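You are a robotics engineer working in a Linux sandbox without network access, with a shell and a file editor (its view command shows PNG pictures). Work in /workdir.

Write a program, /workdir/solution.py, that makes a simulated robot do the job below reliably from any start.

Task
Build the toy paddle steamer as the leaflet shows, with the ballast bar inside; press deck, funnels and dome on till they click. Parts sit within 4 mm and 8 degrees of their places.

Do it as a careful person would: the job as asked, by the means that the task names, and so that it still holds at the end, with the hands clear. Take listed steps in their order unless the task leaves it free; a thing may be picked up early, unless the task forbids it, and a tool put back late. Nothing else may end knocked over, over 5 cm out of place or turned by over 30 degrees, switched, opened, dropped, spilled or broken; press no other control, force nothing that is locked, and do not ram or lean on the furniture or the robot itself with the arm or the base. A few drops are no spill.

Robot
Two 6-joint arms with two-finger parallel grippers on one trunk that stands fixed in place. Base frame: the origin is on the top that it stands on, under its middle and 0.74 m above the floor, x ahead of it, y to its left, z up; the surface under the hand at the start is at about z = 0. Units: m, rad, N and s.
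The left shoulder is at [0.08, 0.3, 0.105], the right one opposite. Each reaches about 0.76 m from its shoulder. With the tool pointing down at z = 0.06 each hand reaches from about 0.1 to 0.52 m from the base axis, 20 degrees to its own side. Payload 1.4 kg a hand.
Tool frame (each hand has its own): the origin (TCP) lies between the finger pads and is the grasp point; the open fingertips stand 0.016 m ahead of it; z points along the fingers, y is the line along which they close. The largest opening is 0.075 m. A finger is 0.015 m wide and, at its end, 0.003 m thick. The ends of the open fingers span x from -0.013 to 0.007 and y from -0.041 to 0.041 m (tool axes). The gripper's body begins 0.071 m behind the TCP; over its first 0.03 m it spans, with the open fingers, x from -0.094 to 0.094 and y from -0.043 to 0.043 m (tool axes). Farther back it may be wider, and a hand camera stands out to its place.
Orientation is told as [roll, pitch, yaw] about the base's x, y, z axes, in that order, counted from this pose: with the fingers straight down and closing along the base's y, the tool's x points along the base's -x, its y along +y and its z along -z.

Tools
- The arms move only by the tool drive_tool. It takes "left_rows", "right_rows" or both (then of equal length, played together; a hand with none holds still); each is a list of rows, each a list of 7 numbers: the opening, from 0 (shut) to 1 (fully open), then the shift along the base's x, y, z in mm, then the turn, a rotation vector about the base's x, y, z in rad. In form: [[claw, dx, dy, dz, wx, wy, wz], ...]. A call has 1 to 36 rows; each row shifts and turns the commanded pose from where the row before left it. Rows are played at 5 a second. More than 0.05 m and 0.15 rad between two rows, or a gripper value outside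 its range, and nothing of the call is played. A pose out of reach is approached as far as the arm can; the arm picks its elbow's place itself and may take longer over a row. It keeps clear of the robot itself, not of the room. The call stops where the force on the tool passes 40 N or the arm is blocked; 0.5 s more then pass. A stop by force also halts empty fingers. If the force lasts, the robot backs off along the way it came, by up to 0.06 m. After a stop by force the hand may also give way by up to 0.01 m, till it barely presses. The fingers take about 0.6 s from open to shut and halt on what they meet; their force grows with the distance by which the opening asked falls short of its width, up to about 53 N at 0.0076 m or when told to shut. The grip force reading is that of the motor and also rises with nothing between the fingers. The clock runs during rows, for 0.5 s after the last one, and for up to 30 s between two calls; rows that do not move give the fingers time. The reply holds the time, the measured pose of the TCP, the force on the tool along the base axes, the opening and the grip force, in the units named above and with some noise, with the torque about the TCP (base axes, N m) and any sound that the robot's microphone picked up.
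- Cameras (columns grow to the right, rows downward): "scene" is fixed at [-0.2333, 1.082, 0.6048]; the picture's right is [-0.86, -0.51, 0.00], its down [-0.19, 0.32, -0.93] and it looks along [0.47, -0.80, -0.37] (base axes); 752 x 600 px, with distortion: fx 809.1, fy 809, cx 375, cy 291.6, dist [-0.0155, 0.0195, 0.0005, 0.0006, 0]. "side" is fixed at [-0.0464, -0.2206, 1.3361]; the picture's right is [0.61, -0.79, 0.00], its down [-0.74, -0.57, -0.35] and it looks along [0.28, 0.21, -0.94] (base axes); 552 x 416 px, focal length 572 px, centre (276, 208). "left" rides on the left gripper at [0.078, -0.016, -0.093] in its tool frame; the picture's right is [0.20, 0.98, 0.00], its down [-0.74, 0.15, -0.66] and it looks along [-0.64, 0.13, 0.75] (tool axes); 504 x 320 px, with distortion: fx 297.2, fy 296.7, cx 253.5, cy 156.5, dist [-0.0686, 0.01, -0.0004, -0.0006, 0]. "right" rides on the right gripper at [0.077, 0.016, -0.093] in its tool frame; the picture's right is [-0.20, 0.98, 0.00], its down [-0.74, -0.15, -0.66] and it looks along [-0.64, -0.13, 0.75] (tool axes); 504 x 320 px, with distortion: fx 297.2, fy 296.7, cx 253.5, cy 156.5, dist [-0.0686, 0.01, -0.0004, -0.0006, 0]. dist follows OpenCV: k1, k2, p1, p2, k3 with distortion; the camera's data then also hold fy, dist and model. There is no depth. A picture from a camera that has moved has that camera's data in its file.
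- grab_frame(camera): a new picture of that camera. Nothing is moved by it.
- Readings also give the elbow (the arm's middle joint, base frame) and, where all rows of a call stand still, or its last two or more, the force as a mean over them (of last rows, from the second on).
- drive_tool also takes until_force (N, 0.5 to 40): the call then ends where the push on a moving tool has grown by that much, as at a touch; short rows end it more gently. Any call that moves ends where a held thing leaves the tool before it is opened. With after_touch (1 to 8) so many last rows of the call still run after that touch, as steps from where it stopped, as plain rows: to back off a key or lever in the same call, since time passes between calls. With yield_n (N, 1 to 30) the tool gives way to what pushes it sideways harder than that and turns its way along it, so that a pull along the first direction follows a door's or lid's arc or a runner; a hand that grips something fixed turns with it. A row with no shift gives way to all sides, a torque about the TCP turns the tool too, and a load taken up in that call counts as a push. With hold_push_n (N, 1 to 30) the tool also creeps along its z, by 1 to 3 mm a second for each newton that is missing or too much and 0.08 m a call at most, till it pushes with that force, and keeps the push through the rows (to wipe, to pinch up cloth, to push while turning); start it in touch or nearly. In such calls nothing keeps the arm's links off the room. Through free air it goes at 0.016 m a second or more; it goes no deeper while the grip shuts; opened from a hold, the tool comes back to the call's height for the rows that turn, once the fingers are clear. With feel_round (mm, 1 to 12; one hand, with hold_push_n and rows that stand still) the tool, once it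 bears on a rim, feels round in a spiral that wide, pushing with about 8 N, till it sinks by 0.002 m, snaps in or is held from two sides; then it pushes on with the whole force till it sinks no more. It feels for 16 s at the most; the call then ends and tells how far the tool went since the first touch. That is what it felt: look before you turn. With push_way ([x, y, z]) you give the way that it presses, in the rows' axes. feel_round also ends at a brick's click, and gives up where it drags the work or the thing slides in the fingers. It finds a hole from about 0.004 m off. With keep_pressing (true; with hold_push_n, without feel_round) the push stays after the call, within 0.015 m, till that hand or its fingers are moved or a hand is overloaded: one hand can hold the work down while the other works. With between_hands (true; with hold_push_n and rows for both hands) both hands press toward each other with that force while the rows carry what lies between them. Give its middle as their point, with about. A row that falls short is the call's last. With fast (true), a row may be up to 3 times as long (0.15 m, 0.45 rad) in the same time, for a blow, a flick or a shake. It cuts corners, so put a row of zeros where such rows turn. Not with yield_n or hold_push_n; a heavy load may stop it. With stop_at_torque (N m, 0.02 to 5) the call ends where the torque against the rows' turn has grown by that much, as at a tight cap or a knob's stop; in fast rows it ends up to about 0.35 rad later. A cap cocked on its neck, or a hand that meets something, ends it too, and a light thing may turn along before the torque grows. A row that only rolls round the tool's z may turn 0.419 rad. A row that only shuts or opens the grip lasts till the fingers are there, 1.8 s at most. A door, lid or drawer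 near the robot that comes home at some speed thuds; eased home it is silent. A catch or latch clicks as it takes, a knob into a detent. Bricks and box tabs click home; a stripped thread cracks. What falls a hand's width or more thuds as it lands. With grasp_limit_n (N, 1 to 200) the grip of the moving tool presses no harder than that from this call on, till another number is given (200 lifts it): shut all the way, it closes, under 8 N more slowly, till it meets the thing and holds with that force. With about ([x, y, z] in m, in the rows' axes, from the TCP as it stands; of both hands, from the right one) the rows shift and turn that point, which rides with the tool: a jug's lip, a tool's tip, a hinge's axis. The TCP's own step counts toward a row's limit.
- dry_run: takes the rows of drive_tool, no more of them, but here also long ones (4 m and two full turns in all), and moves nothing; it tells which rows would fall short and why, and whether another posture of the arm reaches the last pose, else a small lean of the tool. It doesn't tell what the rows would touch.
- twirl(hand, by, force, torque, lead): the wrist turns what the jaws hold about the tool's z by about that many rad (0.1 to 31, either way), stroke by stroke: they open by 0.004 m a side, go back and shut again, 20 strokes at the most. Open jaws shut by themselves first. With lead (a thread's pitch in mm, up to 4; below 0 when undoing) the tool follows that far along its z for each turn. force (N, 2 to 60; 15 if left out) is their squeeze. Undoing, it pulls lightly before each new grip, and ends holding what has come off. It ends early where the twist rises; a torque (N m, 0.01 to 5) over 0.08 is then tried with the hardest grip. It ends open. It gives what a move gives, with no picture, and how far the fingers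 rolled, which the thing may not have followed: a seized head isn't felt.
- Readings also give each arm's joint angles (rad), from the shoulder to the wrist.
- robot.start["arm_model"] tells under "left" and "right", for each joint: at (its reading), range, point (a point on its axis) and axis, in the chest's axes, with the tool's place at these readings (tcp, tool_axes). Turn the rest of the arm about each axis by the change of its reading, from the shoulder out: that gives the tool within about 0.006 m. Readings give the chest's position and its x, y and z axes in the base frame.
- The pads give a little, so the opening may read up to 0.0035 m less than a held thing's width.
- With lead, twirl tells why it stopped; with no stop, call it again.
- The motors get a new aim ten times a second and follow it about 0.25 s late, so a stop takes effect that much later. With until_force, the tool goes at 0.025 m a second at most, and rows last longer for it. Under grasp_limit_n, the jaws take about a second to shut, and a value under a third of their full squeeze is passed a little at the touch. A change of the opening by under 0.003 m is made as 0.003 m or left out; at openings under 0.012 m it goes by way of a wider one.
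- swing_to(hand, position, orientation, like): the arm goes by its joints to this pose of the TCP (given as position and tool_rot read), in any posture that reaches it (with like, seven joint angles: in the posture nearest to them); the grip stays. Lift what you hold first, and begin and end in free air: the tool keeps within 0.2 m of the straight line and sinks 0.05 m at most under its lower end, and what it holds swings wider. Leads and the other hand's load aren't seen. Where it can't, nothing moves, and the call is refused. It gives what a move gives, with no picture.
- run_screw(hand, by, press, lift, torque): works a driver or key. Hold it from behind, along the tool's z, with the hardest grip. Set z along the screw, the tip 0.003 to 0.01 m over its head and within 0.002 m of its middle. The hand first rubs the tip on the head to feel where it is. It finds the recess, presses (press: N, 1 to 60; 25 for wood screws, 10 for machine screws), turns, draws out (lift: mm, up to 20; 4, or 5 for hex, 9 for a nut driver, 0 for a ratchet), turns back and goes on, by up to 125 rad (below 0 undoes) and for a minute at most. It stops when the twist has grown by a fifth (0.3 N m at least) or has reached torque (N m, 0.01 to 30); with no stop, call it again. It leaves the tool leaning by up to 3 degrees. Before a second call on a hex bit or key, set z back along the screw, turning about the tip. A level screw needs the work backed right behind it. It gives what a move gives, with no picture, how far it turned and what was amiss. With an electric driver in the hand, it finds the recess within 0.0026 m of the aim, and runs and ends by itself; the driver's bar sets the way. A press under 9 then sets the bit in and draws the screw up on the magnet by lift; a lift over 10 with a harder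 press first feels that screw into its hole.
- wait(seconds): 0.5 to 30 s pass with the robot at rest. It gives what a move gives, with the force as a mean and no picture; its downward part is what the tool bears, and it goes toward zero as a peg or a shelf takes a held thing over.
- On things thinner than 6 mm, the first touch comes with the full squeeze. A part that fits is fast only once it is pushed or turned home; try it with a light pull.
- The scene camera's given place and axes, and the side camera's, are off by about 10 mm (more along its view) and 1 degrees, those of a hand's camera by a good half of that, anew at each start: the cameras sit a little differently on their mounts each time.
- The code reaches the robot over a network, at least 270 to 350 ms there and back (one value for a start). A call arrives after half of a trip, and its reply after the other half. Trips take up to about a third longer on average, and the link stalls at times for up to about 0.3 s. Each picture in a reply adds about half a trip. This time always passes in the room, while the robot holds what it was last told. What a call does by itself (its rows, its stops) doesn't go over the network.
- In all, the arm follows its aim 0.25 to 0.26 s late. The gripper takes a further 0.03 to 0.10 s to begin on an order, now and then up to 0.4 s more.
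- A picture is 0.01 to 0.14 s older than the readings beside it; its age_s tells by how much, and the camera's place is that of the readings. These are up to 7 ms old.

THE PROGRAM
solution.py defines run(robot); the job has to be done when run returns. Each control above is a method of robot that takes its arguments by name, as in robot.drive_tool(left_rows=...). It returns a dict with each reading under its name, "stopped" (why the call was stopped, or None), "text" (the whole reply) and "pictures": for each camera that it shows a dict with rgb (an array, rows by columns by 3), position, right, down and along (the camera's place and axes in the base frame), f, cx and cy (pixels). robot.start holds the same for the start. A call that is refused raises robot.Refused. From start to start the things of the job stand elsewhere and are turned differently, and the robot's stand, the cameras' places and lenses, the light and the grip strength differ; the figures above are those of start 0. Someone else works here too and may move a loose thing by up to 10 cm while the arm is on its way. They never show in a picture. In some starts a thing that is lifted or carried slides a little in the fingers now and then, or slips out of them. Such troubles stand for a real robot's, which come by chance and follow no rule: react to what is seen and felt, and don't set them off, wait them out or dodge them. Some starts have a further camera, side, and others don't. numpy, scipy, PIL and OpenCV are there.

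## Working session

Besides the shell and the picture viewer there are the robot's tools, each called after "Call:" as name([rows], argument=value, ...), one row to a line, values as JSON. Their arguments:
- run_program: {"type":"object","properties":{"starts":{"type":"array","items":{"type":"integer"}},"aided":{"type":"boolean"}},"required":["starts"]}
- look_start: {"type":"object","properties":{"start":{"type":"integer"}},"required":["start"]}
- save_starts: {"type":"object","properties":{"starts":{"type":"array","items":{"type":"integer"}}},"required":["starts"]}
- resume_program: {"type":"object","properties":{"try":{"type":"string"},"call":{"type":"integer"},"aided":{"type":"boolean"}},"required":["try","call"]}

Start 0 reads:
t: 0.0
left_position: [0.3989, 0.2927, 0.1123]
left_tool_rot: [-0.018, 0.009, 0.007]
left_force: [0.0, -0.5, 0.3]
left_moment: [0.01, -0.02, 0.02]
left_width: 0.0749
left_grasp_force: 0.1
left_joint angles: [0.01, 0.442, 0.0, 1.337, 1.372, 1.553, 0.017]
left_elbow: [0.1932, 0.2981, 0.3439]
right_position: [0.3979, -0.2934, 0.1211]
right_tool_rot: [0.016, 0.021, -0.01]
right_force: [-0.3, 0.1, 0.0]
right_moment: [0.01, 0.01, 0.0]
right_width: 0.0749
right_grasp_force: 0.1
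right_joint angles: [0.01, 0.452, 0.0, 1.286, 1.422, 1.555, 0.019]
right_elbow: [0.195, -0.2991, 0.342]
chest position: [-0.0001, 0.0, 0.1051]
chest axes: [[1.0, 0.0, 0.0], [0.0, 1.0, 0.0], [0.0, 0.0, 1.0]]
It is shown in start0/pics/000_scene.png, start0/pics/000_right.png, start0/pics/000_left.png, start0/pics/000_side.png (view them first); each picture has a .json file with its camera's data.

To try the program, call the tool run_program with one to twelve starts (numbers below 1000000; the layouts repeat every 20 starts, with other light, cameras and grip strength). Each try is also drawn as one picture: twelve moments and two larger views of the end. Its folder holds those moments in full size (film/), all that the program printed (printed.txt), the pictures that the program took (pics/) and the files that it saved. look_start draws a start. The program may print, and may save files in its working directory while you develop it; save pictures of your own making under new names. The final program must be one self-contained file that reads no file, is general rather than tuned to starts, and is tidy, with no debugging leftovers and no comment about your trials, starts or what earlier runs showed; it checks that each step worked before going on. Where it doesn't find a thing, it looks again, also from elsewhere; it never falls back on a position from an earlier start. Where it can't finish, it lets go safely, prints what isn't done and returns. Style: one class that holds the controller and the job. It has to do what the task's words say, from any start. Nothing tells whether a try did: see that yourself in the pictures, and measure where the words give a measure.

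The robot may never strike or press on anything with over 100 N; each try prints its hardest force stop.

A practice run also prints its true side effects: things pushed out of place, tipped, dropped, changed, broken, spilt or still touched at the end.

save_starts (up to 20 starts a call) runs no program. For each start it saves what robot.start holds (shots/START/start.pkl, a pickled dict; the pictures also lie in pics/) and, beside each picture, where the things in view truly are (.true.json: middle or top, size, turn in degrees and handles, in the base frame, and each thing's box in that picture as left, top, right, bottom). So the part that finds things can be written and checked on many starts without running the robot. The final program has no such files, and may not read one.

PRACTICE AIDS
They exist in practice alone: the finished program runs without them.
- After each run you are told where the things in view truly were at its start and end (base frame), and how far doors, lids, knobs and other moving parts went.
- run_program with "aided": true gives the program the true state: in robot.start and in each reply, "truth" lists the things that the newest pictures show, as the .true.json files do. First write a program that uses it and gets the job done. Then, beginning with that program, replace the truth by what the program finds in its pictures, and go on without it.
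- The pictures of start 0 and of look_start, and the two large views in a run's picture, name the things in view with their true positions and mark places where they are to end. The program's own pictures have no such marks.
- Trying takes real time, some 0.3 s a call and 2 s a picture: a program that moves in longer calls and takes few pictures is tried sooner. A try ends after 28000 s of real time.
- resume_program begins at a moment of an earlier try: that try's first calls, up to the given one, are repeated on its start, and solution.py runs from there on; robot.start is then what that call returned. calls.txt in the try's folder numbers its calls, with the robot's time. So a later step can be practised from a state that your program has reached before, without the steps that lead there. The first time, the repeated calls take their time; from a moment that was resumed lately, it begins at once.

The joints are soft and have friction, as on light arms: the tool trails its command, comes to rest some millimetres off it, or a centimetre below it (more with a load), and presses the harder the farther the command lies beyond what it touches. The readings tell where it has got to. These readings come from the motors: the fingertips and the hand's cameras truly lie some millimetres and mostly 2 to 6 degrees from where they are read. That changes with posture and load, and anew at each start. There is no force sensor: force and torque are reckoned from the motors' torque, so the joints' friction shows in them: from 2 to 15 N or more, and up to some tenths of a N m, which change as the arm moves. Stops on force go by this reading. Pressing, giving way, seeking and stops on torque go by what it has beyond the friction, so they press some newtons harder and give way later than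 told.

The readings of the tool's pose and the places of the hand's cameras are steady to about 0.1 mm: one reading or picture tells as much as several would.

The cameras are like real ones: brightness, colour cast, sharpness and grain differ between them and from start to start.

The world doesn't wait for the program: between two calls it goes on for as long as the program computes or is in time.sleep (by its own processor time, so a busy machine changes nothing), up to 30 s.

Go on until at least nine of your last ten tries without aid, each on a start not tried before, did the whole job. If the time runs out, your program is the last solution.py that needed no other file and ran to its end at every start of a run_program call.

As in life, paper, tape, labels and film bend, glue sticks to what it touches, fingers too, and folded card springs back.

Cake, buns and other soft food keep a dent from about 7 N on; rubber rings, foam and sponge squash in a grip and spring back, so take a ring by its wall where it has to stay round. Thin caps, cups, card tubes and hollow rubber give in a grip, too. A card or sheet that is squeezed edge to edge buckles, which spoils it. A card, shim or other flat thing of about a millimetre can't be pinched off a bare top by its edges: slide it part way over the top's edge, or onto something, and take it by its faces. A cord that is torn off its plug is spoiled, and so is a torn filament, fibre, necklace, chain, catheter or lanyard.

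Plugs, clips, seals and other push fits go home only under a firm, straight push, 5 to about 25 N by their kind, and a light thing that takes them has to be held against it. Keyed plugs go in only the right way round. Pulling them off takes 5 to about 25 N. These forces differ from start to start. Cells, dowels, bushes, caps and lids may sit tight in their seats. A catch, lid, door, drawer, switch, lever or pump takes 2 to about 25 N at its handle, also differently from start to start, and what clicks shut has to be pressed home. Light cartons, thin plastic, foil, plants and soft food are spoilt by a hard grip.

```bash
cd /workdir && ls -laR . | head -50 && for f in start0/pics/*.json; do echo $f; cat $f; echo; done; nproc; free -g; python3 -c "import numpy, scipy, cv2, PIL; print(numpy.__version__, scipy.__version__, cv2.__version__, PIL.__version__)"; pip list 2>/dev/null
```

```text
.:
total 16
drwxr-xr-x  4 agent agent 4096 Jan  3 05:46 .
drwxr-xr-x 22 root  root  4096 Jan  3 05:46 ..
drwxr-xr-x  2 agent agent 4096 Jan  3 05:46 pics
drwxr-xr-x  3 agent agent 4096 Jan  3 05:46 start0

./pics:
total 8
drwxr-xr-x 2 agent agent 4096 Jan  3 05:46 .
drwxr-xr-x 4 agent agent 4096 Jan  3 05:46 ..

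./start0:
total 12
drwxr-xr-x 3 agent agent 4096 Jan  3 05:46 .
drwxr-xr-x 4 agent agent 4096 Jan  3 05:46 ..
drwxr-xr-x 2 agent agent 4096 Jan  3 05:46 pics

./start0/pics:
total 1532
drwxr-xr-x 2 agent agent   4096 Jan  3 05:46 .
drwxr-xr-x 3 agent agent   4096 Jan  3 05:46 ..
-rw-r--r-- 1 agent agent    276 Jan  1  1970 000_left.json
-rw-r--r-- 1 agent agent 226039 Jan  1  1970 000_left.png
-rw-r--r-- 1 agent agent    278 Jan  1  1970 000_right.json
-rw-r--r-- 1 agent agent 230014 Jan  1  1970 000_right.png
-rw-r--r-- 1 agent agent    274 Jan  1  1970 000_scene.json
-rw-r--r-- 1 agent agent 693369 Jan  1  1970 000_scene.png
-rw-r--r-- 1 agent agent    199 Jan  1  1970 000_side.json
-rw-r--r-- 1 agent agent 383308 Jan  1  1970 000_side.png
start0/pics/000_left.json
{"position": [0.3215, 0.2765, 0.206], "right": [-0.2106, 0.9774, -0.0143], "down": [0.7437, 0.1697, 0.6466], "along": [0.6345, 0.1256, -0.7627], "f": 297.2, "cx": 253.5, "cy": 156.5, "fy": 296.7, "dist": [-0.0686, 0.01, -0.0004, -0.0006, 0], "model": "radial", "age_s": 0.028}
start0/pics/000_right.json
{"position": [0.3235, -0.2774, 0.2162], "right": [0.2127, 0.9771, 0.0109], "down": [0.7516, -0.1707, 0.6373], "along": [0.6245, -0.1273, -0.7706], "f": 297.2, "cx": 253.5, "cy": 156.5, "fy": 296.7, "dist": [-0.0686, 0.01, -0.0004, -0.0006, 0], "model": "radial", "age_s": 0.052}
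start0/pics/000_scene.json
{"position": [-0.2333, 1.082, 0.6048], "right": [-0.8612, -0.5082, 0.0], "down": [-0.1868, 0.3165, -0.93], "along": [0.4726, -0.801, -0.3675], "f": 809.1, "cx": 375.0, "cy": 291.6, "fy": 809.0, "dist": [-0.0155, 0.0195, 0.0005, 0.0006, 0], "model": "radial", "age_s": 0.048}
start0/pics/000_side.json
{"position": [-0.0464, -0.2206, 1.3361], "right": [0.6086, -0.7935, 0.0], "down": [-0.7434, -0.5701, -0.3498], "along": [0.2776, 0.2129, -0.9368], "f": 571.5, "cx": 276.0, "cy": 208.0, "age_s": 0.04}
2
               total        used        free      shared  buff/cache   available
Mem:               3           0           3           0           0           3
Swap:              0           0           0
2.3.5 1.16.1 4.12.0 12.3.0
```

View /workdir/start0/pics/000_scene.png

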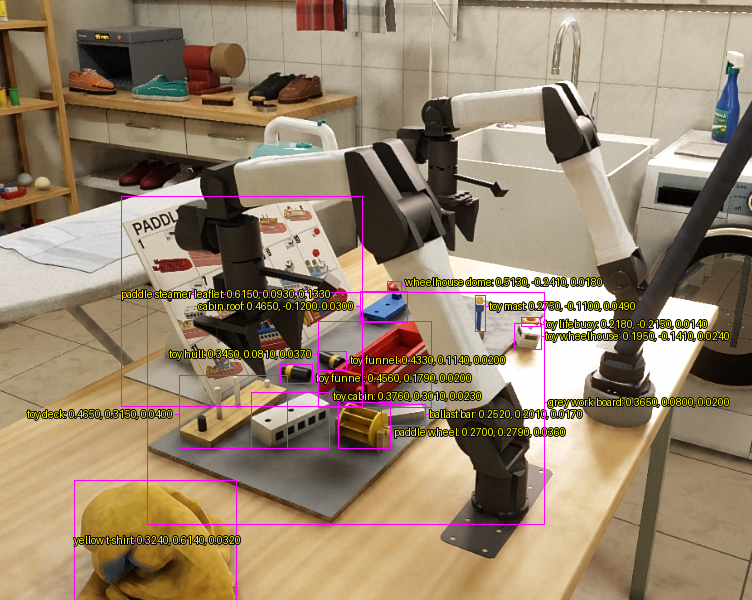

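View /workdir/start0/pics/000_side.png

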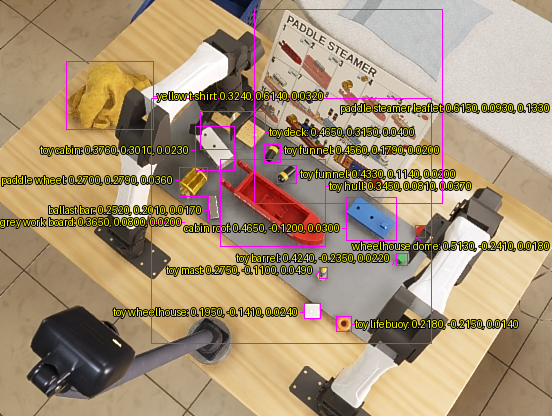

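View /workdir/start0/pics/000_left.png

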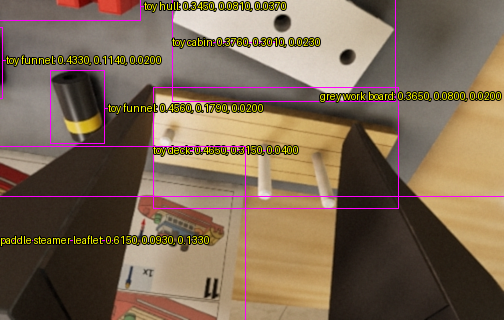

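View /workdir/start0/pics/000_right.png

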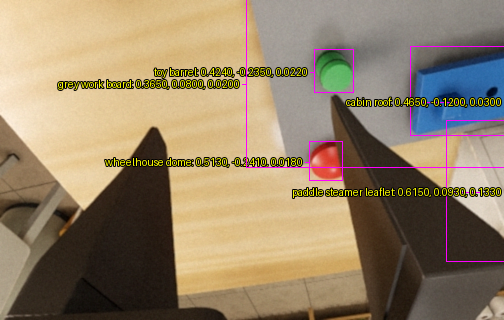

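Call:
save_starts(starts=[0,1,2,3,4,5,6,7,8,9,10,11,12,13,14,15,16,17,18,19])

```text
shots/0: start.pkl, pics/000_scene.true.json, pics/000_right.true.json, pics/000_left.true.json, pics/000_side.true.json
shots/1: start.pkl, pics/000_scene.true.json, pics/000_right.true.json, pics/000_left.true.json, pics/000_side.true.json
shots/2: start.pkl, pics/000_scene.true.json, pics/000_right.true.json, pics/000_left.true.json, pics/000_side.true.json
shots/3: start.pkl, pics/000_scene.true.json, pics/000_right.true.json, pics/000_left.true.json, pics/000_side.true.json
shots/4: start.pkl, pics/000_scene.true.json, pics/000_right.true.json, pics/000_left.true.json, pics/000_side.true.json
shots/5: start.pkl, pics/000_scene.true.json, pics/000_right.true.json, pics/000_left.true.json, pics/000_side.true.json
shots/6: start.pkl, pics/000_scene.true.json, pics/000_right.true.json, pics/000_left.true.json, pics/000_side.true.json
shots/7: start.pkl, pics/000_scene.true.json, pics/000_right.true.json, pics/000_left.true.json, pics/000_side.true.json
shots/8: start.pkl, pics/000_scene.true.json, pics/000_right.true.json, pics/000_left.true.json, pics/000_side.true.json
shots/9: start.pkl, pics/000_scene.true.json, pics/000_right.true.json, pics/000_left.true.json, pics/000_side.true.json
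shots/10: start.pkl, pics/000_scene.true.json, pics/000_right.true.json, pics/000_left.true.json, pics/000_side.true.json
shots/11: start.pkl, pics/000_scene.true.json, pics/000_right.true.json, pics/000_left.true.json, pics/000_side.true.json
shots/12: start.pkl, pics/000_scene.true.json, pics/000_right.true.json, pics/000_left.true.json, pics/000_side.true.json
shots/13: start.pkl, pics/000_scene.true.json, pics/000_right.true.json, pics/000_left.true.json, pics/000_side.true.json
shots/14: start.pkl, pics/000_scene.true.json, pics/000_right.true.json, pics/000_left.true.json, pics/000_side.true.json
shots/15: start.pkl, pics/000_scene.true.json, pics/000_right.true.json, pics/000_left.true.json, pics/000_side.true.json
shots/16: start.pkl, pics/000_scene.true.json, pics/000_right.true.json, pics/000_left.true.json, pics/000_side.true.json
shots/17: start.pkl, pics/000_scene.true.json, pics/000_right.true.json, pics/000_left.true.json, pics/000_side.true.json
shots/18: start.pkl, pics/000_scene.true.json, pics/000_right.true.json, pics/000_left.true.json, pics/000_side.true.json
shots/19: start.pkl, pics/000_scene.true.json, pics/000_right.true.json, pics/000_left.true.json, pics/000_side.true.json
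```

```bash
cd /workdir && ls -R shots/0 shots/1; cat shots/0/pics/000_side.true.json; echo; python3 -c "
import pickle
d=pickle.load(open('shots/0/start.pkl','rb'))
for k,v in d.items():
    if k=='pictures':
        for c,p in v.items(): print(c,{a:(b if a!='rgb' else b.shape) for a,b in p.items()})
    else: print(k,repr(v))
"
```

```text
shots/0:
pics
start.pkl

shots/0/pics:
000_left.json
000_left.png
000_left.true.json
000_right.json
000_right.png
000_right.true.json
000_scene.json
000_scene.png
000_scene.true.json
000_side.json
000_side.png
000_side.true.json

shots/1:
pics
start.pkl

shots/1/pics:
000_left.json
000_left.png
000_left.true.json
000_right.json
000_right.png
000_right.true.json
000_scene.json
000_scene.png
000_scene.true.json
000_side.json
000_side.png
000_side.true.json
{"time_s": 0.0, "things": [{"name": "ballast bar", "centre": [0.252, 0.201, 0.017], "size": [0.06, 0.02, 0.016], "yaw": -133.0, "tilt": 0, "foot_top_z": [0.009, 0.025], "box": [208, 195, 219, 221]}, {"name": "paddle wheel", "centre": [0.27, 0.279, 0.036], "size": [0.048, 0.08, 0.048], "yaw": -90.0, "tilt": 11, "foot_top_z": [0.008, 0.064], "box": [179, 167, 207, 196]}, {"name": "toy cabin", "centre": [0.376, 0.301, 0.023], "size": [0.104, 0.046, 0.028], "yaw": -105.0, "tilt": 0, "foot_top_z": [0.009, 0.037], "box": [195, 126, 234, 170]}, {"name": "cabin roof", "centre": [0.465, -0.12, 0.03], "size": [0.11, 0.052, 0.021], "yaw": -90.0, "tilt": 0, "foot_top_z": [0.019, 0.04], "box": [346, 197, 396, 240]}, {"name": "toy wheelhouse", "centre": [0.195, -0.141, 0.024], "size": [0.032, 0.032, 0.038], "yaw": 127.0, "tilt": 14, "foot_top_z": [0.0, 0.047], "box": [304, 303, 320, 318]}, {"name": "toy lifebuoy", "centre": [0.218, -0.215, 0.014], "size": [0.033, 0.033, 0.01], "yaw": -42.0, "tilt":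 0, "foot_top_z": [0.009, 0.019], "box": [336, 316, 351, 331]}, {"name": "toy barrel", "centre": [0.424, -0.235, 0.022], "size": [0.021, 0.021, 0.026], "yaw": 51.0, "tilt": 0, "foot_top_z": [0.009, 0.035], "box": [396, 253, 407, 265]}, {"name": "toy mast", "centre": [0.275, -0.11, 0.049], "size": [0.016, 0.016, 0.08], "yaw": -90.0, "tilt": 0, "foot_top_z": [0.009, 0.089], "box": [319, 267, 327, 278]}, {"name": "toy deck", "centre": [0.465, 0.315, 0.04], "size": [0.172, 0.058, 0.061], "yaw": -90.0, "tilt": 0, "foot_top_z": [0.009, 0.07], "box": [200, 111, 265, 149]}, {"name": "toy funnel", "centre": [0.456, 0.179, 0.02], "size": [0.022, 0.022, 0.044], "yaw": 143.0, "tilt": 90, "foot_top_z": [0.009, 0.031], "box": [264, 144, 280, 162]}, {"name": "toy funnel", "centre": [0.433, 0.114, 0.02], "size": [0.022, 0.022, 0.044], "yaw": 11.0, "tilt": 90, "foot_top_z": [0.009, 0.031], "box": [277, 165, 296, 183]}, {"name": "wheelhouse dome", "centre": [0.513, -0.241, 0.018], "size": [0.038, 0.038, 0.018], "yaw": 46.0, "tilt": 0, "foot_top_z": [0.009, 0.027], "box": [415, 225, 425, 237]}, {"name": "grey work board", "centre": [0.365, 0.08, 0.02], "size": [0.72, 0.3, 0.04], "yaw": -90.0, "tilt": 0, "foot_top_z": [0.0, 0.04], "box": [151, 98, 431, 343]}, {"name": "toy hull", "centre": [0.345, 0.081, 0.037], "size": [0.289, 0.076, 0.056], "yaw": -90.0, "tilt": 0, "foot_top_z": [0.009, 0.065], "box": [220, 159, 325, 246]}, {"name": "paddle steamer leaflet", "centre": [0.615, 0.093, 0.133], "size": [0.42, 0.193, 0.265], "yaw": -90.0, "tilt": 0, "foot_top_z": [0.0, 0.265], "box": [254, 9, 442, 203]}, {"name": "yellow t-shirt", "centre": [0.324, 0.614, 0.032], "corners": [[0.249, 0.713, 0.004], [0.217, 0.616, 0.011], [0.367, 0.497, 0.01], [0.433, 0.591, 0.002]], "top_z": 0.111, "own_corners":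 [[0.235, 0.606, 0.002], [0.309, 0.619, 0.001], [0.368, 0.516, 0.001], [0.265, 0.69, 0.001]], "lies_open": 0.22, "neck": [0.411, 0.591, 0.002], "box": [66, 61, 153, 129]}]}
stopped None
text 't: 0.0\nleft_position: [0.3989, 0.2927, 0.1123]\nleft_tool_rot: [-0.018, 0.009, 0.007]\nleft_force: [0.0, -0.5, 0.3]\nleft_moment: [0.01, -0.02, 0.02]\nleft_width: 0.0749\nleft_grasp_force: 0.1\nleft_joint angles: [0.01, 0.442, 0.0, 1.337, 1.372, 1.553, 0.017]\nleft_elbow: [0.1932, 0.2981, 0.3439]\nright_position: [0.3979, -0.2934, 0.1211]\nright_tool_rot: [0.016, 0.021, -0.01]\nright_force: [-0.3, 0.1, 0.0]\nright_moment: [0.01, 0.01, 0.0]\nright_width: 0.0749\nright_grasp_force: 0.1\nright_joint angles: [0.01, 0.452, 0.0, 1.286, 1.422, 1.555, 0.019]\nright_elbow: [0.195, -0.2991, 0.342]\nchest position: [-0.0001, 0.0, 0.1051]\nchest axes: [[1.0, 0.0, 0.0], [0.0, 1.0, 0.0], [0.0, 0.0, 1.0]]'
t 0.0
left_position [0.3989, 0.2927, 0.1123]
left_tool_rot [-0.018, 0.009, 0.007]
left_force [0.0, -0.5, 0.3]
left_moment [0.01, -0.02, 0.02]
left_width 0.0749
left_grasp_force 0.1
left_joint angles [0.01, 0.442, 0.0, 1.337, 1.372, 1.553, 0.017]
left_elbow [0.1932, 0.2981, 0.3439]
right_position [0.3979, -0.2934, 0.1211]
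right_tool_rot [0.016, 0.021, -0.01]
right_force [-0.3, 0.1, 0.0]
right_moment [0.01, 0.01, 0.0]
right_width 0.0749
right_grasp_force 0.1
right_joint angles [0.01, 0.452, 0.0, 1.286, 1.422, 1.555, 0.019]
right_elbow [0.195, -0.2991, 0.342]
chest position [-0.0001, 0.0, 0.1051]
chest axes [[1.0, 0.0, 0.0], [0.0, 1.0, 0.0], [0.0, 0.0, 1.0]]
scene {'position': array([-0.2333,  1.082 ,  0.6048]), 'right': array([-0.8612, -0.5082,  0.    ]), 'down': array([-0.1868,  0.3165, -0.93  ]), 'along': array([ 0.4726, -0.801 , -0.3675]), 'f': 809.1, 'cx': 375.0, 'cy': 291.6, 'fy': 809.0, 'dist': array([-0.0155,  0.0195,  0.0005,  0.0006,  0.    ]), 'model': 'radial', 'age_s': 0.048, 'rgb': (600, 752, 3)}
right {'position': array([ 0.3235, -0.2774,  0.2162]), 'right': array([0.2127, 0.9771, 0.0109]), 'down': array([ 0.7516, -0.1707,  0.6373]), 'along': array([ 0.6245, -0.1273, -0.7706]), 'f': 297.2, 'cx': 253.5, 'cy': 156.5, 'fy': 296.7, 'dist': array([-0.0686,  0.01  , -0.0004, -0.0006,  0.    ]), 'model': 'radial', 'age_s': 0.052, 'rgb': (320, 504, 3)}
left {'position': array([0.3215, 0.2765, 0.206 ]), 'right': array([-0.2106,  0.9774, -0.0143]), 'down': array([0.7437, 0.1697, 0.6466]), 'along': array([ 0.6345,  0.1256, -0.7627]), 'f': 297.2, 'cx': 253.5, 'cy': 156.5, 'fy': 296.7, 'dist': array([-0.0686,  0.01  , -0.0004, -0.0006,  0.    ]), 'model': 'radial', 'age_s': 0.028, 'rgb': (320, 504, 3)}
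side {'position': array([-0.0464, -0.2206,  1.3361]), 'right': array([ 0.6086, -0.7935,  0.    ]), 'down': array([-0.7434, -0.5701, -0.3498]), 'along': array([ 0.2776,  0.2129, -0.9368]), 'f': 571.5, 'cx': 276.0, 'cy': 208.0, 'age_s': 0.04, 'rgb': (416, 552, 3)}
arm_model {'left': {'at': [0.01117, 0.44139, 0.0, 1.33675, 1.372, 1.55404, 0.01815], 'range': [[-2.58309, 3.01942], [-1.53589, 2.05949], [0.0, 0.0], [0.03491, 3.05433], [-1.53589, 1.53589], [0.03491, 3.10669], [-2.05949, 2.05949]], 'point': [[0.06, 0.3, -0.0409], [0.08, 0.2998, 0.0], [0.08, 0.2998, 0.0], [0.1928, 0.2985, 0.2387], [0.4449, 0.2957, 0.247], [0.4837, 0.2953, 0.1727], [0.4439, 0.2951, 0.1377]], 'axis': [[0.0, 0.0, -1.0], [0.0111, 0.9999, 0.0], [0.0, 0.0, 0.0], [0.0111, 0.9999, 0.0], [0.0111, 0.9999, 0.0], [0.9999, -0.0111, -0.0086], [0.0088, 0.0167, 0.9998]], 'slides': [False, False, False, False, False, False, False], 'tcp': [0.3988, 0.2926, 0.0071], 'tool_axes': [[-0.9999, -0.007, 0.0089], [-0.0071, 0.9998, -0.0166], [-0.0088, -0.0167, -0.9998]]}, 'right': {'at': [0.00977, 0.45256, 0.0, 1.28666, 1.42332, 1.55456, 0.0199], 'range': [[-2.58309, 3.01942], [-1.53589, 2.05949], [0.0, 0.0], [0.03491, 3.05433], [-1.53589, 1.53589], [0.03491, 3.10669], [-2.05949, 2.05949]], 'point': [[0.06, -0.3, -0.0409], [0.08, -0.2998, 0.0], [0.08, -0.2998, 0.0], [0.1954, -0.2987, 0.2375], [0.447, -0.2962, 0.2555], [0.485, -0.2959, 0.1807], [0.4447, -0.2957, 0.1462]], 'axis': [[0.0, 0.0, 1.0], [-0.0098, 1.0, 0.0], [0.0, 0.0, 0.0], [-0.0098, 1.0, 0.0], [-0.0098, 1.0, 0.0], [-0.9997, -0.0098, 0.021], [-0.0211, 0.016, -0.9996]], 'slides': [False, False, False, False, False, False, False], 'tcp': [0.398, -0.2931, 0.0162], 'tool_axes': [[-0.9997, 0.0102, 0.0213], [0.0105, 0.9998, 0.0158], [-0.0211, 0.016, -0.9996]]}}
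```

```bash
cd /workdir && mkdir -p dev v && cat > dev/lay.py <<'E'
import json,glob,pickle
import numpy as np
def truth(s):
    T={}
    for f in sorted(glob.glob(f'/workdir/shots/{s}/pics/*.true.json')):
        for t in json.load(open(f))['things']:
            k=(t['name'],tuple(t.get('centre',t.get('top',[0]))))
            T[k]=t
    return list(T.values())
if __name__=='__main__':
  for s in range(20):
    d=pickle.load(open(f'/workdir/shots/{s}/start.pkl','rb'))
    print('=====',s,d['left_position'],d['right_position'],'scene',d['scene']['position'],d['scene']['rgb'].shape,d['scene']['f'],'side',(d['side']['position'],d['side']['rgb'].shape,d['side']['f']) if 'side' in d else None,d['left']['rgb'].shape,d['left']['f'])
    for t in sorted(truth(s),key=lambda t:t['name']):
        print('  %-24s'%t['name'],t.get('centre'),t.get('size'),t.get('yaw'),t.get('tilt'),t.get('foot_top_z'),[k for k in t if k not in('name','centre','size','yaw','tilt','foot_top_z','box')] or '')
E
python3 dev/lay.py | head -120
```

```text
Traceback (most recent call last):
  File "/workdir/dev/lay.py", line 13, in <module>
    print('=====',s,d['left_position'],d['right_position'],'scene',d['scene']['position'],d['scene']['rgb'].shape,d['scene']['f'],'side',(d['side']['position'],d['side']['rgb'].shape,d['side']['f']) if 'side' in d else None,d['left']['rgb'].shape,d['left']['f'])
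                                                                   ~^^^^^^^^^
KeyError: 'scene'
```

```bash
cd /workdir && python3 -c "
import pickle,cv2,numpy as np
ims=[]
for s in range(20):
    d=pickle.load(open(f'shots/{s}/start.pkl','rb'))
    ims.append(cv2.resize(d['scene']['rgb'],(400,300),interpolation=cv2.INTER_AREA))
M=np.vstack([np.hstack(ims[i*4:i*4+4]) for i in range(5)])
cv2.imwrite('v/scenes.png',M[...,::-1])
ims=[]
for s in range(20):
    d=pickle.load(open(f'shots/{s}/start.pkl','rb'))
    ims.append(cv2.resize(d['side']['rgb'],(400,300),interpolation=cv2.INTER_AREA))
M=np.vstack([np.hstack(ims[i*4:i*4+4]) for i in range(5)])
cv2.imwrite('v/sides.png',M[...,::-1])
"
```

```text
Traceback (most recent call last):
  File "<string>", line 6, in <module>
    ims.append(cv2.resize(d['scene']['rgb'],(400,300),interpolation=cv2.INTER_AREA))
                          ~^^^^^^^^^
KeyError: 'scene'
```

View /workdir/v/scenes.png

```text
The path /workdir/v/scenes.png does not exist. Please provide a valid path.
```

```bash
cd /workdir && cat > dev/lay.py <<'E'
import json,glob,pickle
import numpy as np
def truth(s):
    T={}
    for f in sorted(glob.glob(f'/workdir/shots/{s}/pics/*.true.json')):
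        for t in json.load(open(f))['things']:
            k=(t['name'],tuple(t.get('centre',t.get('top',[0]))))
            T[k]=t
    return list(T.values())
if __name__=='__main__':
  for s in range(20):
    d=pickle.load(open(f'/workdir/shots/{s}/start.pkl','rb'));P=d['pictures']
    print('=====',s,d['left_position'],d['right_position'],'scene',P['scene']['position'],P['scene']['rgb'].shape,P['scene']['f'],'side',(P['side']['position'],P['side']['rgb'].shape,P['side']['f']) if 'side' in P else None,P['left']['rgb'].shape,P['left']['f'])
    for t in sorted(truth(s),key=lambda t:t['name']):
        print('  %-24s'%t['name'],t.get('centre'),t.get('size'),t.get('yaw'),t.get('tilt'),t.get('foot_top_z'))
E
python3 dev/lay.py | head -100;  python3 dev/lay.py | grep ====
python3 -c "
import pickle,cv2,numpy as np
for c in ['scene','side']:
  ims=[]
  for s in range(20):
    d=pickle.load(open(f'shots/{s}/start.pkl','rb'))['pictures']
    ims.append(cv2.resize(d[c]['rgb'],(400,300),interpolation=cv2.INTER_AREA) if c in d else np.zeros((300,400,3),np.uint8))
  M=np.vstack([np.hstack(ims[i*4:i*4+4]) for i in range(5)])
  cv2.imwrite(f'v/{c}s.png',M[...,::-1])
"
```

```text
===== 0 [0.3989, 0.2927, 0.1123] [0.3979, -0.2934, 0.1211] scene [-0.2333  1.082   0.6048] (600, 752, 3) 809.1 side (array([-0.0464, -0.2206,  1.3361]), (416, 552, 3), 571.5) (320, 504, 3) 297.2
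  ballast bar              [0.252, 0.201, 0.017] [0.06, 0.02, 0.016] -133.0 0 [0.009, 0.025]
  cabin roof               [0.465, -0.12, 0.03] [0.11, 0.052, 0.021] -90.0 0 [0.019, 0.04]
  grey work board          [0.365, 0.08, 0.02] [0.72, 0.3, 0.04] -90.0 0 [0.0, 0.04]
  paddle steamer leaflet   [0.615, 0.093, 0.133] [0.42, 0.193, 0.265] -90.0 0 [0.0, 0.265]
  paddle wheel             [0.27, 0.279, 0.036] [0.048, 0.08, 0.048] -90.0 11 [0.008, 0.064]
  toy barrel               [0.424, -0.235, 0.022] [0.021, 0.021, 0.026] 51.0 0 [0.009, 0.035]
  toy cabin                [0.376, 0.301, 0.023] [0.104, 0.046, 0.028] -105.0 0 [0.009, 0.037]
  toy deck                 [0.465, 0.315, 0.04] [0.172, 0.058, 0.061] -90.0 0 [0.009, 0.07]
  toy funnel               [0.456, 0.179, 0.02] [0.022, 0.022, 0.044] 143.0 90 [0.009, 0.031]
  toy funnel               [0.433, 0.114, 0.02] [0.022, 0.022, 0.044] 11.0 90 [0.009, 0.031]
  toy hull                 [0.345, 0.081, 0.037] [0.289, 0.076, 0.056] -90.0 0 [0.009, 0.065]
  toy lifebuoy             [0.218, -0.215, 0.014] [0.033, 0.033, 0.01] -42.0 0 [0.009, 0.019]
  toy mast                 [0.275, -0.11, 0.049] [0.016, 0.016, 0.08] -90.0 0 [0.009, 0.089]
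  toy wheelhouse           [0.195, -0.141, 0.024] [0.032, 0.032, 0.038] 127.0 14 [0.0, 0.047]
  wheelhouse dome          [0.513, -0.241, 0.018] [0.038, 0.038, 0.018] 46.0 0 [0.009, 0.027]
  yellow t-shirt           [0.324, 0.614, 0.032] None None None None
===== 1 [0.3967, 0.2923, 0.1127] [0.3978, -0.2945, 0.1216] scene [-0.3743  1.135   0.4639] (600, 752, 3) 809.1 side (array([0.2042, 0.1937, 1.4451]), (416, 552, 3), 571.5) (320, 504, 3) 297.2
  ballast bar              [0.411, 0.377, 0.017] [0.06, 0.02, 0.016] 155.0 0 [0.009, 0.025]
  cabin roof               [0.415, -0.07, 0.03] [0.11, 0.052, 0.021] -90.0 0 [0.019, 0.04]
  grey work board          [0.315, 0.13, 0.02] [0.72, 0.3, 0.04] -90.0 0 [0.0, 0.04]
  paddle steamer leaflet   [0.573, 0.107, 0.133] [0.42, 0.193, 0.265] -90.0 0 [0.0, 0.265]
  paddle wheel             [0.22, 0.329, 0.036] [0.048, 0.08, 0.048] -90.0 11 [0.008, 0.064]
  toy barrel               [0.342, -0.203, 0.022] [0.021, 0.021, 0.026] 156.0 0 [0.009, 0.035]
  toy cabin                [0.189, 0.443, 0.023] [0.104, 0.046, 0.028] 118.0 0 [0.009, 0.037]
  toy deck                 [0.454, 0.451, 0.04] [0.172, 0.058, 0.061] 175.0 0 [0.009, 0.07]
  toy funnel               [0.397, 0.026, 0.02] [0.022, 0.022, 0.044] 37.0 90 [0.009, 0.031]
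  toy funnel               [0.437, 0.145, 0.02] [0.022, 0.022, 0.044] -95.0 90 [0.009, 0.031]
  toy hull                 [0.295, 0.131, 0.037] [0.289, 0.076, 0.056] -90.0 0 [0.009, 0.065]
  toy lifebuoy             [0.152, -0.229, 0.01] [0.033, 0.033, 0.01] 20.0 19 [-0.001, 0.021]
  toy mast                 [0.225, -0.06, 0.049] [0.016, 0.016, 0.08] -90.0 0 [0.009, 0.089]
  toy wheelhouse           [0.284, -0.193, 0.028] [0.032, 0.032, 0.038] 83.0 0 [0.009, 0.047]
  wheelhouse dome          [0.461, -0.237, 0.016] [0.038, 0.038, 0.018] 97.0 23 [-0.001, 0.032]
  yellow t-shirt           [0.274, 0.664, 0.032] None None None None
===== 2 [0.3984, 0.2932, 0.1156] [0.398, -0.2934, 0.123] scene [-0.6848 -1.3044  0.5514] (600, 752, 3) 809.1 side (array([0.0018, 0.1347, 1.0587]), (416, 552, 3), 484.1) (320, 504, 3) 297.2
  ballast bar              [0.179, 0.142, 0.017] [0.06, 0.02, 0.016] -93.0 0 [0.009, 0.025]
  cabin roof               [0.415, -0.17, 0.03] [0.11, 0.052, 0.021] -90.0 0 [0.019, 0.04]
  grey work board          [0.315, 0.03, 0.02] [0.72, 0.3, 0.04] -90.0 0 [0.0, 0.04]
  paddle steamer leaflet   [0.565, 0.03, 0.133] [0.42, 0.193, 0.265] -90.0 0 [0.0, 0.265]
  paddle wheel             [0.22, 0.229, 0.036] [0.048, 0.08, 0.048] -90.0 11 [0.008, 0.064]
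  toy barrel               [0.45, -0.307, 0.022] [0.021, 0.021, 0.026] -155.0 0 [0.009, 0.035]
  toy cabin                [0.295, 0.363, 0.023] [0.104, 0.046, 0.028] 83.0 0 [0.009, 0.037]
  toy deck                 [0.395, 0.239, 0.04] [0.172, 0.058, 0.061] 96.0 0 [0.009, 0.07]
  toy funnel               [0.409, -0.031, 0.02] [0.022, 0.022, 0.044] 7.0 90 [0.009, 0.031]
  toy funnel               [0.282, -0.144, 0.02] [0.022, 0.022, 0.044] -175.0 90 [0.009, 0.031]
  toy hull                 [0.295, 0.031, 0.037] [0.289, 0.076, 0.056] -90.0 0 [0.009, 0.065]
  toy lifebuoy             [0.339, -0.333, 0.013] [0.033, 0.033, 0.01] -91.0 31 [0.0, 0.026]
  toy mast                 [0.225, -0.16, 0.049] [0.016, 0.016, 0.08] -90.0 0 [0.009, 0.089]
  toy wheelhouse           [0.181, -0.259, 0.028] [0.032, 0.032, 0.038] -105.0 0 [0.009, 0.047]
  wheelhouse dome          [0.256, -0.277, 0.018] [0.038, 0.038, 0.018] 149.0 0 [0.009, 0.027]
  yellow t-shirt           [0.274, 0.564, 0.032] None None None None
===== 3 [0.3979, 0.2926, 0.1125] [0.3982, -0.2935, 0.1209] scene [-0.3627 -1.5216  0.6142] (600, 752, 3) 809.1 side (array([-0.2221, -0.1363,  1.3657]), (416, 552, 3), 571.5) (320, 504, 3) 297.2
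  ballast bar              [0.312, 0.344, 0.016] [0.06, 0.02, 0.016] 25.0 23 [0.0, 0.032]
  brown work board         [0.502, -0.14, -0.087] [0.86, 0.33, 0.067] -90.0 0 [-0.121, -0.054]
  cabin roof               [0.415, -0.22, 0.03] [0.11, 0.052, 0.021] -90.0 0 [0.019, 0.04]
  grey work board          [0.315, -0.02, 0.02] [0.72, 0.3, 0.04] -90.0 0 [0.0, 0.04]
  paddle wheel             [0.22, 0.179, 0.036] [0.048, 0.08, 0.048] -90.0 11 [0.008, 0.064]
  toy barrel               [0.162, -0.409, 0.01] [0.021, 0.021, 0.026] 173.0 90 [-0.002, 0.023]
  toy cabin                [0.315, 0.25, 0.023] [0.104, 0.046, 0.028] -90.0 0 [0.009, 0.037]
  toy deck                 [0.415, 0.215, 0.04] [0.172, 0.058, 0.061] -90.0 0 [0.009, 0.07]
  toy funnel               [0.359, 0.009, 0.02] [0.022, 0.022, 0.044] 88.0 90 [0.009, 0.031]
  toy funnel               [0.403, 0.022, 0.02] [0.022, 0.022, 0.044] -28.0 90 [0.009, 0.031]
  toy hull                 [0.295, -0.019, 0.037] [0.289, 0.076, 0.056] -90.0 0 [0.009, 0.065]
  toy lifebuoy             [0.249, -0.385, 0.012] [0.033, 0.033, 0.01] 143.0 28 [-0.003, 0.028]
  toy mast                 [0.225, -0.21, 0.049] [0.016, 0.016, 0.08] -90.0 0 [0.009, 0.089]
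  toy wheelhouse           [0.166, -0.291, 0.028] [0.032, 0.032, 0.038] 31.0 0 [0.009, 0.047]
  wheelhouse dome          [0.471, -0.33, 0.016] [0.038, 0.038, 0.018] 110.0 25 [-0.002, 0.034]
  yellow t-shirt           [0.274, 0.514, 0.032] None None None None
===== 4 [0.3968, 0.2928, 0.1119] [0.3981, -0.2936, 0.1203] scene [-0.0766 -1.0947  0.5479] (600, 752, 3) 809.1 side (array([-0.1269, -0.0152,  1.0157]), (416, 552, 3), 521.7) (320, 504, 3) 297.2
  ballast bar              [0.206, 0.197, 0.017] [0.06, 0.02, 0.016] -105.0 0 [0.009, 0.025]
  cabin roof               [0.415, -0.12, 0.03] [0.11, 0.052, 0.021] -90.0 0 [0.019, 0.04]
  grey work board          [0.315, 0.08, 0.02] [0.72, 0.3, 0.04] -90.0 0 [0.0, 0.04]
  paddle steamer leaflet   [0.569, 0.191, 0.133] [0.42, 0.193, 0.265] -91.0 0 [0.0, 0.265]
  paddle wheel             [0.22, 0.279, 0.036] [0.048, 0.08, 0.048] -90.0 11 [0.008, 0.064]
  toy barrel               [0.151, -0.232, 0.013] [0.021, 0.021, 0.026] 31.0 0 [0.0, 0.026]
  toy cabin                [0.275, 0.382, 0.023] [0.104, 0.046, 0.028] 85.0 0 [0.009, 0.037]
  toy deck                 [0.415, 0.315, 0.04] [0.172, 0.058, 0.061] -90.0 0 [0.009, 0.07]
  toy funnel               [0.371, -0.208, 0.02] [0.022, 0.022, 0.044] -144.0 90 [0.009, 0.031]
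  toy funnel               [0.387, -0.03, 0.02] [0.022, 0.022, 0.044] -161.0 90 [0.009, 0.031]
  toy hull                 [0.295, 0.081, 0.037] [0.289, 0.076, 0.056] -90.0 0 [0.009, 0.065]
  toy lifebuoy             [0.258, -0.295, 0.01] [0.033, 0.033, 0.01] -159.0 17 [-0.001, 0.021]
  toy mast                 [0.225, -0.11, 0.049] [0.016, 0.016, 0.08] -90.0 0 [0.009, 0.089]
  toy wheelhouse           [0.197, -0.247, 0.028] [0.032, 0.032, 0.038] 178.0 0 [0.009, 0.047]
  wheelhouse dome          [0.474, -0.262, 0.015] [0.038, 0.038, 0.018] 51.0 22 [-0.003, 0.033]
  yellow t-shirt           [0.274, 0.614, 0.032] None None None None
===== 5 [0.3973, 0.293, 0.1122] [0.3983, -0.2927, 0.1203] scene [-0.2827 -0.6673  0.4506] (600, 752, 3) 684.1 side (array([0.1093, 0.1532, 1.0064]), (416, 552, 3), 444.9) (320, 504, 3) 297.2
  ballast bar              [0.282, 0.226, 0.017] [0.06, 0.02, 0.016] -25.0 0 [0.009, 0.025]
  cabin roof               [0.465, -0.27, 0.03] [0.11, 0.052, 0.021] -90.0 0 [0.019, 0.04]
  grey work board          [0.365, -0.07, 0.02] [0.72, 0.3, 0.04] -90.0 0 [0.0, 0.04]
  paddle steamer leaflet   [0.615, -0.07, 0.133] [0.42, 0.193, 0.265] -90.0 0 [0.0, 0.265]
  paddle wheel             [0.27, 0.129, 0.036] [0.048, 0.08, 0.048] -90.0 11 [0.008, 0.064]
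  toy barrel               [0.293, -0.347, 0.022] [0.021, 0.021, 0.026] 74.0 0 [0.009, 0.035]
  toy cabin                [0.225, -0.006, 0.023] [0.104, 0.046, 0.028] -73.0 0 [0.009, 0.037]
  toy deck                 [0.427, 0.205, 0.04] [0.172, 0.058, 0.061] -14.0 0 [0.009, 0.07]
  toy funnel               [0.447, -0.185, 0.02] [0.022, 0.022, 0.044] -99.0 90 [0.009, 0.031]
  toy funnel               [0.392, -0.271, 0.02] [0.022, 0.022, 0.044] -178.0 90 [0.009, 0.031]
  toy hull                 [0.345, -0.069, 0.037] [0.289, 0.076, 0.056] -90.0 0 [0.009, 0.065]
  toy lifebuoy             [0.256, -0.405, 0.014] [0.033, 0.033, 0.01] 149.0 0 [0.009, 0.019]
  toy mast                 [0.275, -0.26, 0.049] [0.016, 0.016, 0.08] -90.0 0 [0.009, 0.089]
  toy wheelhouse           [0.414, -0.409, 0.028] [0.032, 0.032, 0.038] -169.0 0 [0.009, 0.047]
===== 0 [0.3989, 0.2927, 0.1123] [0.3979, -0.2934, 0.1211] scene [-0.2333  1.082   0.6048] (600, 752, 3) 809.1 side (array([-0.0464, -0.2206,  1.3361]), (416, 552, 3), 571.5) (320, 504, 3) 297.2
===== 1 [0.3967, 0.2923, 0.1127] [0.3978, -0.2945, 0.1216] scene [-0.3743  1.135   0.4639] (600, 752, 3) 809.1 side (array([0.2042, 0.1937, 1.4451]), (416, 552, 3), 571.5) (320, 504, 3) 297.2
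===== 2 [0.3984, 0.2932, 0.1156] [0.398, -0.2934, 0.123] scene [-0.6848 -1.3044  0.5514] (600, 752, 3) 809.1 side (array([0.0018, 0.1347, 1.0587]), (416, 552, 3), 484.1) (320, 504, 3) 297.2
===== 3 [0.3979, 0.2926, 0.1125] [0.3982, -0.2935, 0.1209] scene [-0.3627 -1.5216  0.6142] (600, 752, 3) 809.1 side (array([-0.2221, -0.1363,  1.3657]), (416, 552, 3), 571.5) (320, 504, 3) 297.2
===== 4 [0.3968, 0.2928, 0.1119] [0.3981, -0.2936, 0.1203] scene [-0.0766 -1.0947  0.5479] (600, 752, 3) 809.1 side (array([-0.1269, -0.0152,  1.0157]), (416, 552, 3), 521.7) (320, 504, 3) 297.2
===== 5 [0.3973, 0.293, 0.1122] [0.3983, -0.2927, 0.1203] scene [-0.2827 -0.6673  0.4506] (600, 752, 3) 684.1 side (array([0.1093, 0.1532, 1.0064]), (416, 552, 3), 444.9) (320, 504, 3) 297.2
===== 6 [0.3981, 0.2932, 0.1211] [0.3979, -0.2939, 0.1212] scene [0.0569 0.8539 0.383 ] (600, 752, 3) 795.9 side (array([0.0374, 0.0291, 1.0925]), (416, 552, 3), 508.9) (320, 504, 3) 297.2
===== 7 [0.3977, 0.2932, 0.1125] [0.3974, -0.2934, 0.1208] scene [ 0.5362 -1.4747  0.7859] (600, 752, 3) 809.1 side (array([0.0567, 0.2112, 1.0472]), (416, 552, 3), 331.9) (320, 504, 3) 297.2
===== 8 [0.3981, 0.2929, 0.1252] [0.396, -0.2935, 0.1252] scene [-0.3698 -1.5612  0.4335] (600, 752, 3) 809.1 side (array([0.0779, 0.0491, 1.1133]), (416, 552, 3), 449.6) (320, 504, 3) 297.2
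===== 9 [0.3972, 0.2928, 0.1123] [0.3973, -0.2928, 0.121] scene [-0.0075  0.8113  0.4935] (600, 752, 3) 763.4 side (array([ 0.0217, -0.0097,  1.0504]), (416, 552, 3), 483.2) (320, 504, 3) 297.2
===== 10 [0.3979, 0.293, 0.1067] [0.398, -0.2925, 0.1262] scene [-0.1521 -1.0964  0.4366] (600, 752, 3) 809.1 side (array([0.4509, 0.2227, 1.4643]), (416, 552, 3), 519.1) (320, 504, 3) 297.2
===== 11 [0.3976, 0.2924, 0.1131] [0.3983, -0.2937, 0.1208] scene [-0.5274 -0.9364  0.6778] (600, 752, 3) 809.1 side (array([-0.0887, -0.2168,  1.0263]), (416, 552, 3), 491.0) (320, 504, 3) 297.2
===== 12 [0.3982, 0.2933, 0.1099] [0.3997, -0.2939, 0.1261] scene [-0.4748  0.9639  0.5908] (600, 752, 3) 809.1 side (array([ 0.028 , -0.0148,  1.0745]), (416, 552, 3), 535.0) (320, 504, 3) 297.2
===== 13 [0.398, 0.2932, 0.1122] [0.399, -0.2922, 0.1209] scene [ 0.9257 -0.9397  0.6804] (600, 752, 3) 809.1 side (array([-0.614 , -1.2013,  0.7894]), (416, 552, 3), 571.5) (320, 504, 3) 297.2
===== 14 [0.3983, 0.2927, 0.1086] [0.3985, -0.2931, 0.12] scene [-0.0253 -0.7648  0.4521] (600, 752, 3) 744.9 side (array([0.1019, 0.0164, 1.0454]), (416, 552, 3), 415.0) (320, 504, 3) 297.2
===== 15 [0.3973, 0.2938, 0.1125] [0.3981, -0.2943, 0.1204] scene [-0.2914 -0.7643  0.3865] (600, 752, 3) 620.8 side (array([0.0873, 0.1393, 1.0478]), (416, 552, 3), 422.8) (320, 504, 3) 297.2
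===== 16 [0.3973, 0.2932, 0.1118] [0.3982, -0.2945, 0.1202] scene [-0.2998  1.107   0.6603] (600, 752, 3) 809.1 side (array([0.2859, 0.2596, 1.458 ]), (416, 552, 3), 571.5) (320, 504, 3) 297.2
===== 17 [0.3984, 0.2937, 0.1123] [0.3977, -0.2933, 0.1209] scene [-0.7563 -1.2769  0.476 ] (600, 752, 3) 809.1 side (array([-0.0386,  0.1944,  1.0021]), (416, 552, 3), 445.5) (320, 504, 3) 297.2
===== 18 [0.3967, 0.2921, 0.1045] [0.3984, -0.2937, 0.1197] scene [-0.4784 -1.0212  0.4001] (600, 752, 3) 809.1 side (array([0.0325, 0.0325, 1.1138]), (416, 552, 3), 562.1) (320, 504, 3) 297.2
===== 19 [0.3966, 0.293, 0.1122] [0.3979, -0.2933, 0.1206] scene [-0.6057 -0.9376  0.4282] (600, 752, 3) 809.1 side (array([-0.1149,  0.0827,  1.0351]), (416, 552, 3), 525.3) (320, 504, 3) 297.2Traceback (most recent call last):
  File "/workdir/dev/lay.py", line 15, in <module>
    print('  %-24s'%t['name'],t.get('centre'),t.get('size'),t.get('yaw'),t.get('tilt'),t.get('foot_top_z'))
    ~~~~~^^^^^^^^^^^^^^^^^^^^^^^^^^^^^^^^^^^^^^^^^^^^^^^^^^^^^^^^^^^^^^^^^^^^^^^^^^^^^^^^^^^^^^^^^^^^^^^^^^
BrokenPipeError: [Errno 32] Broken pipe
```

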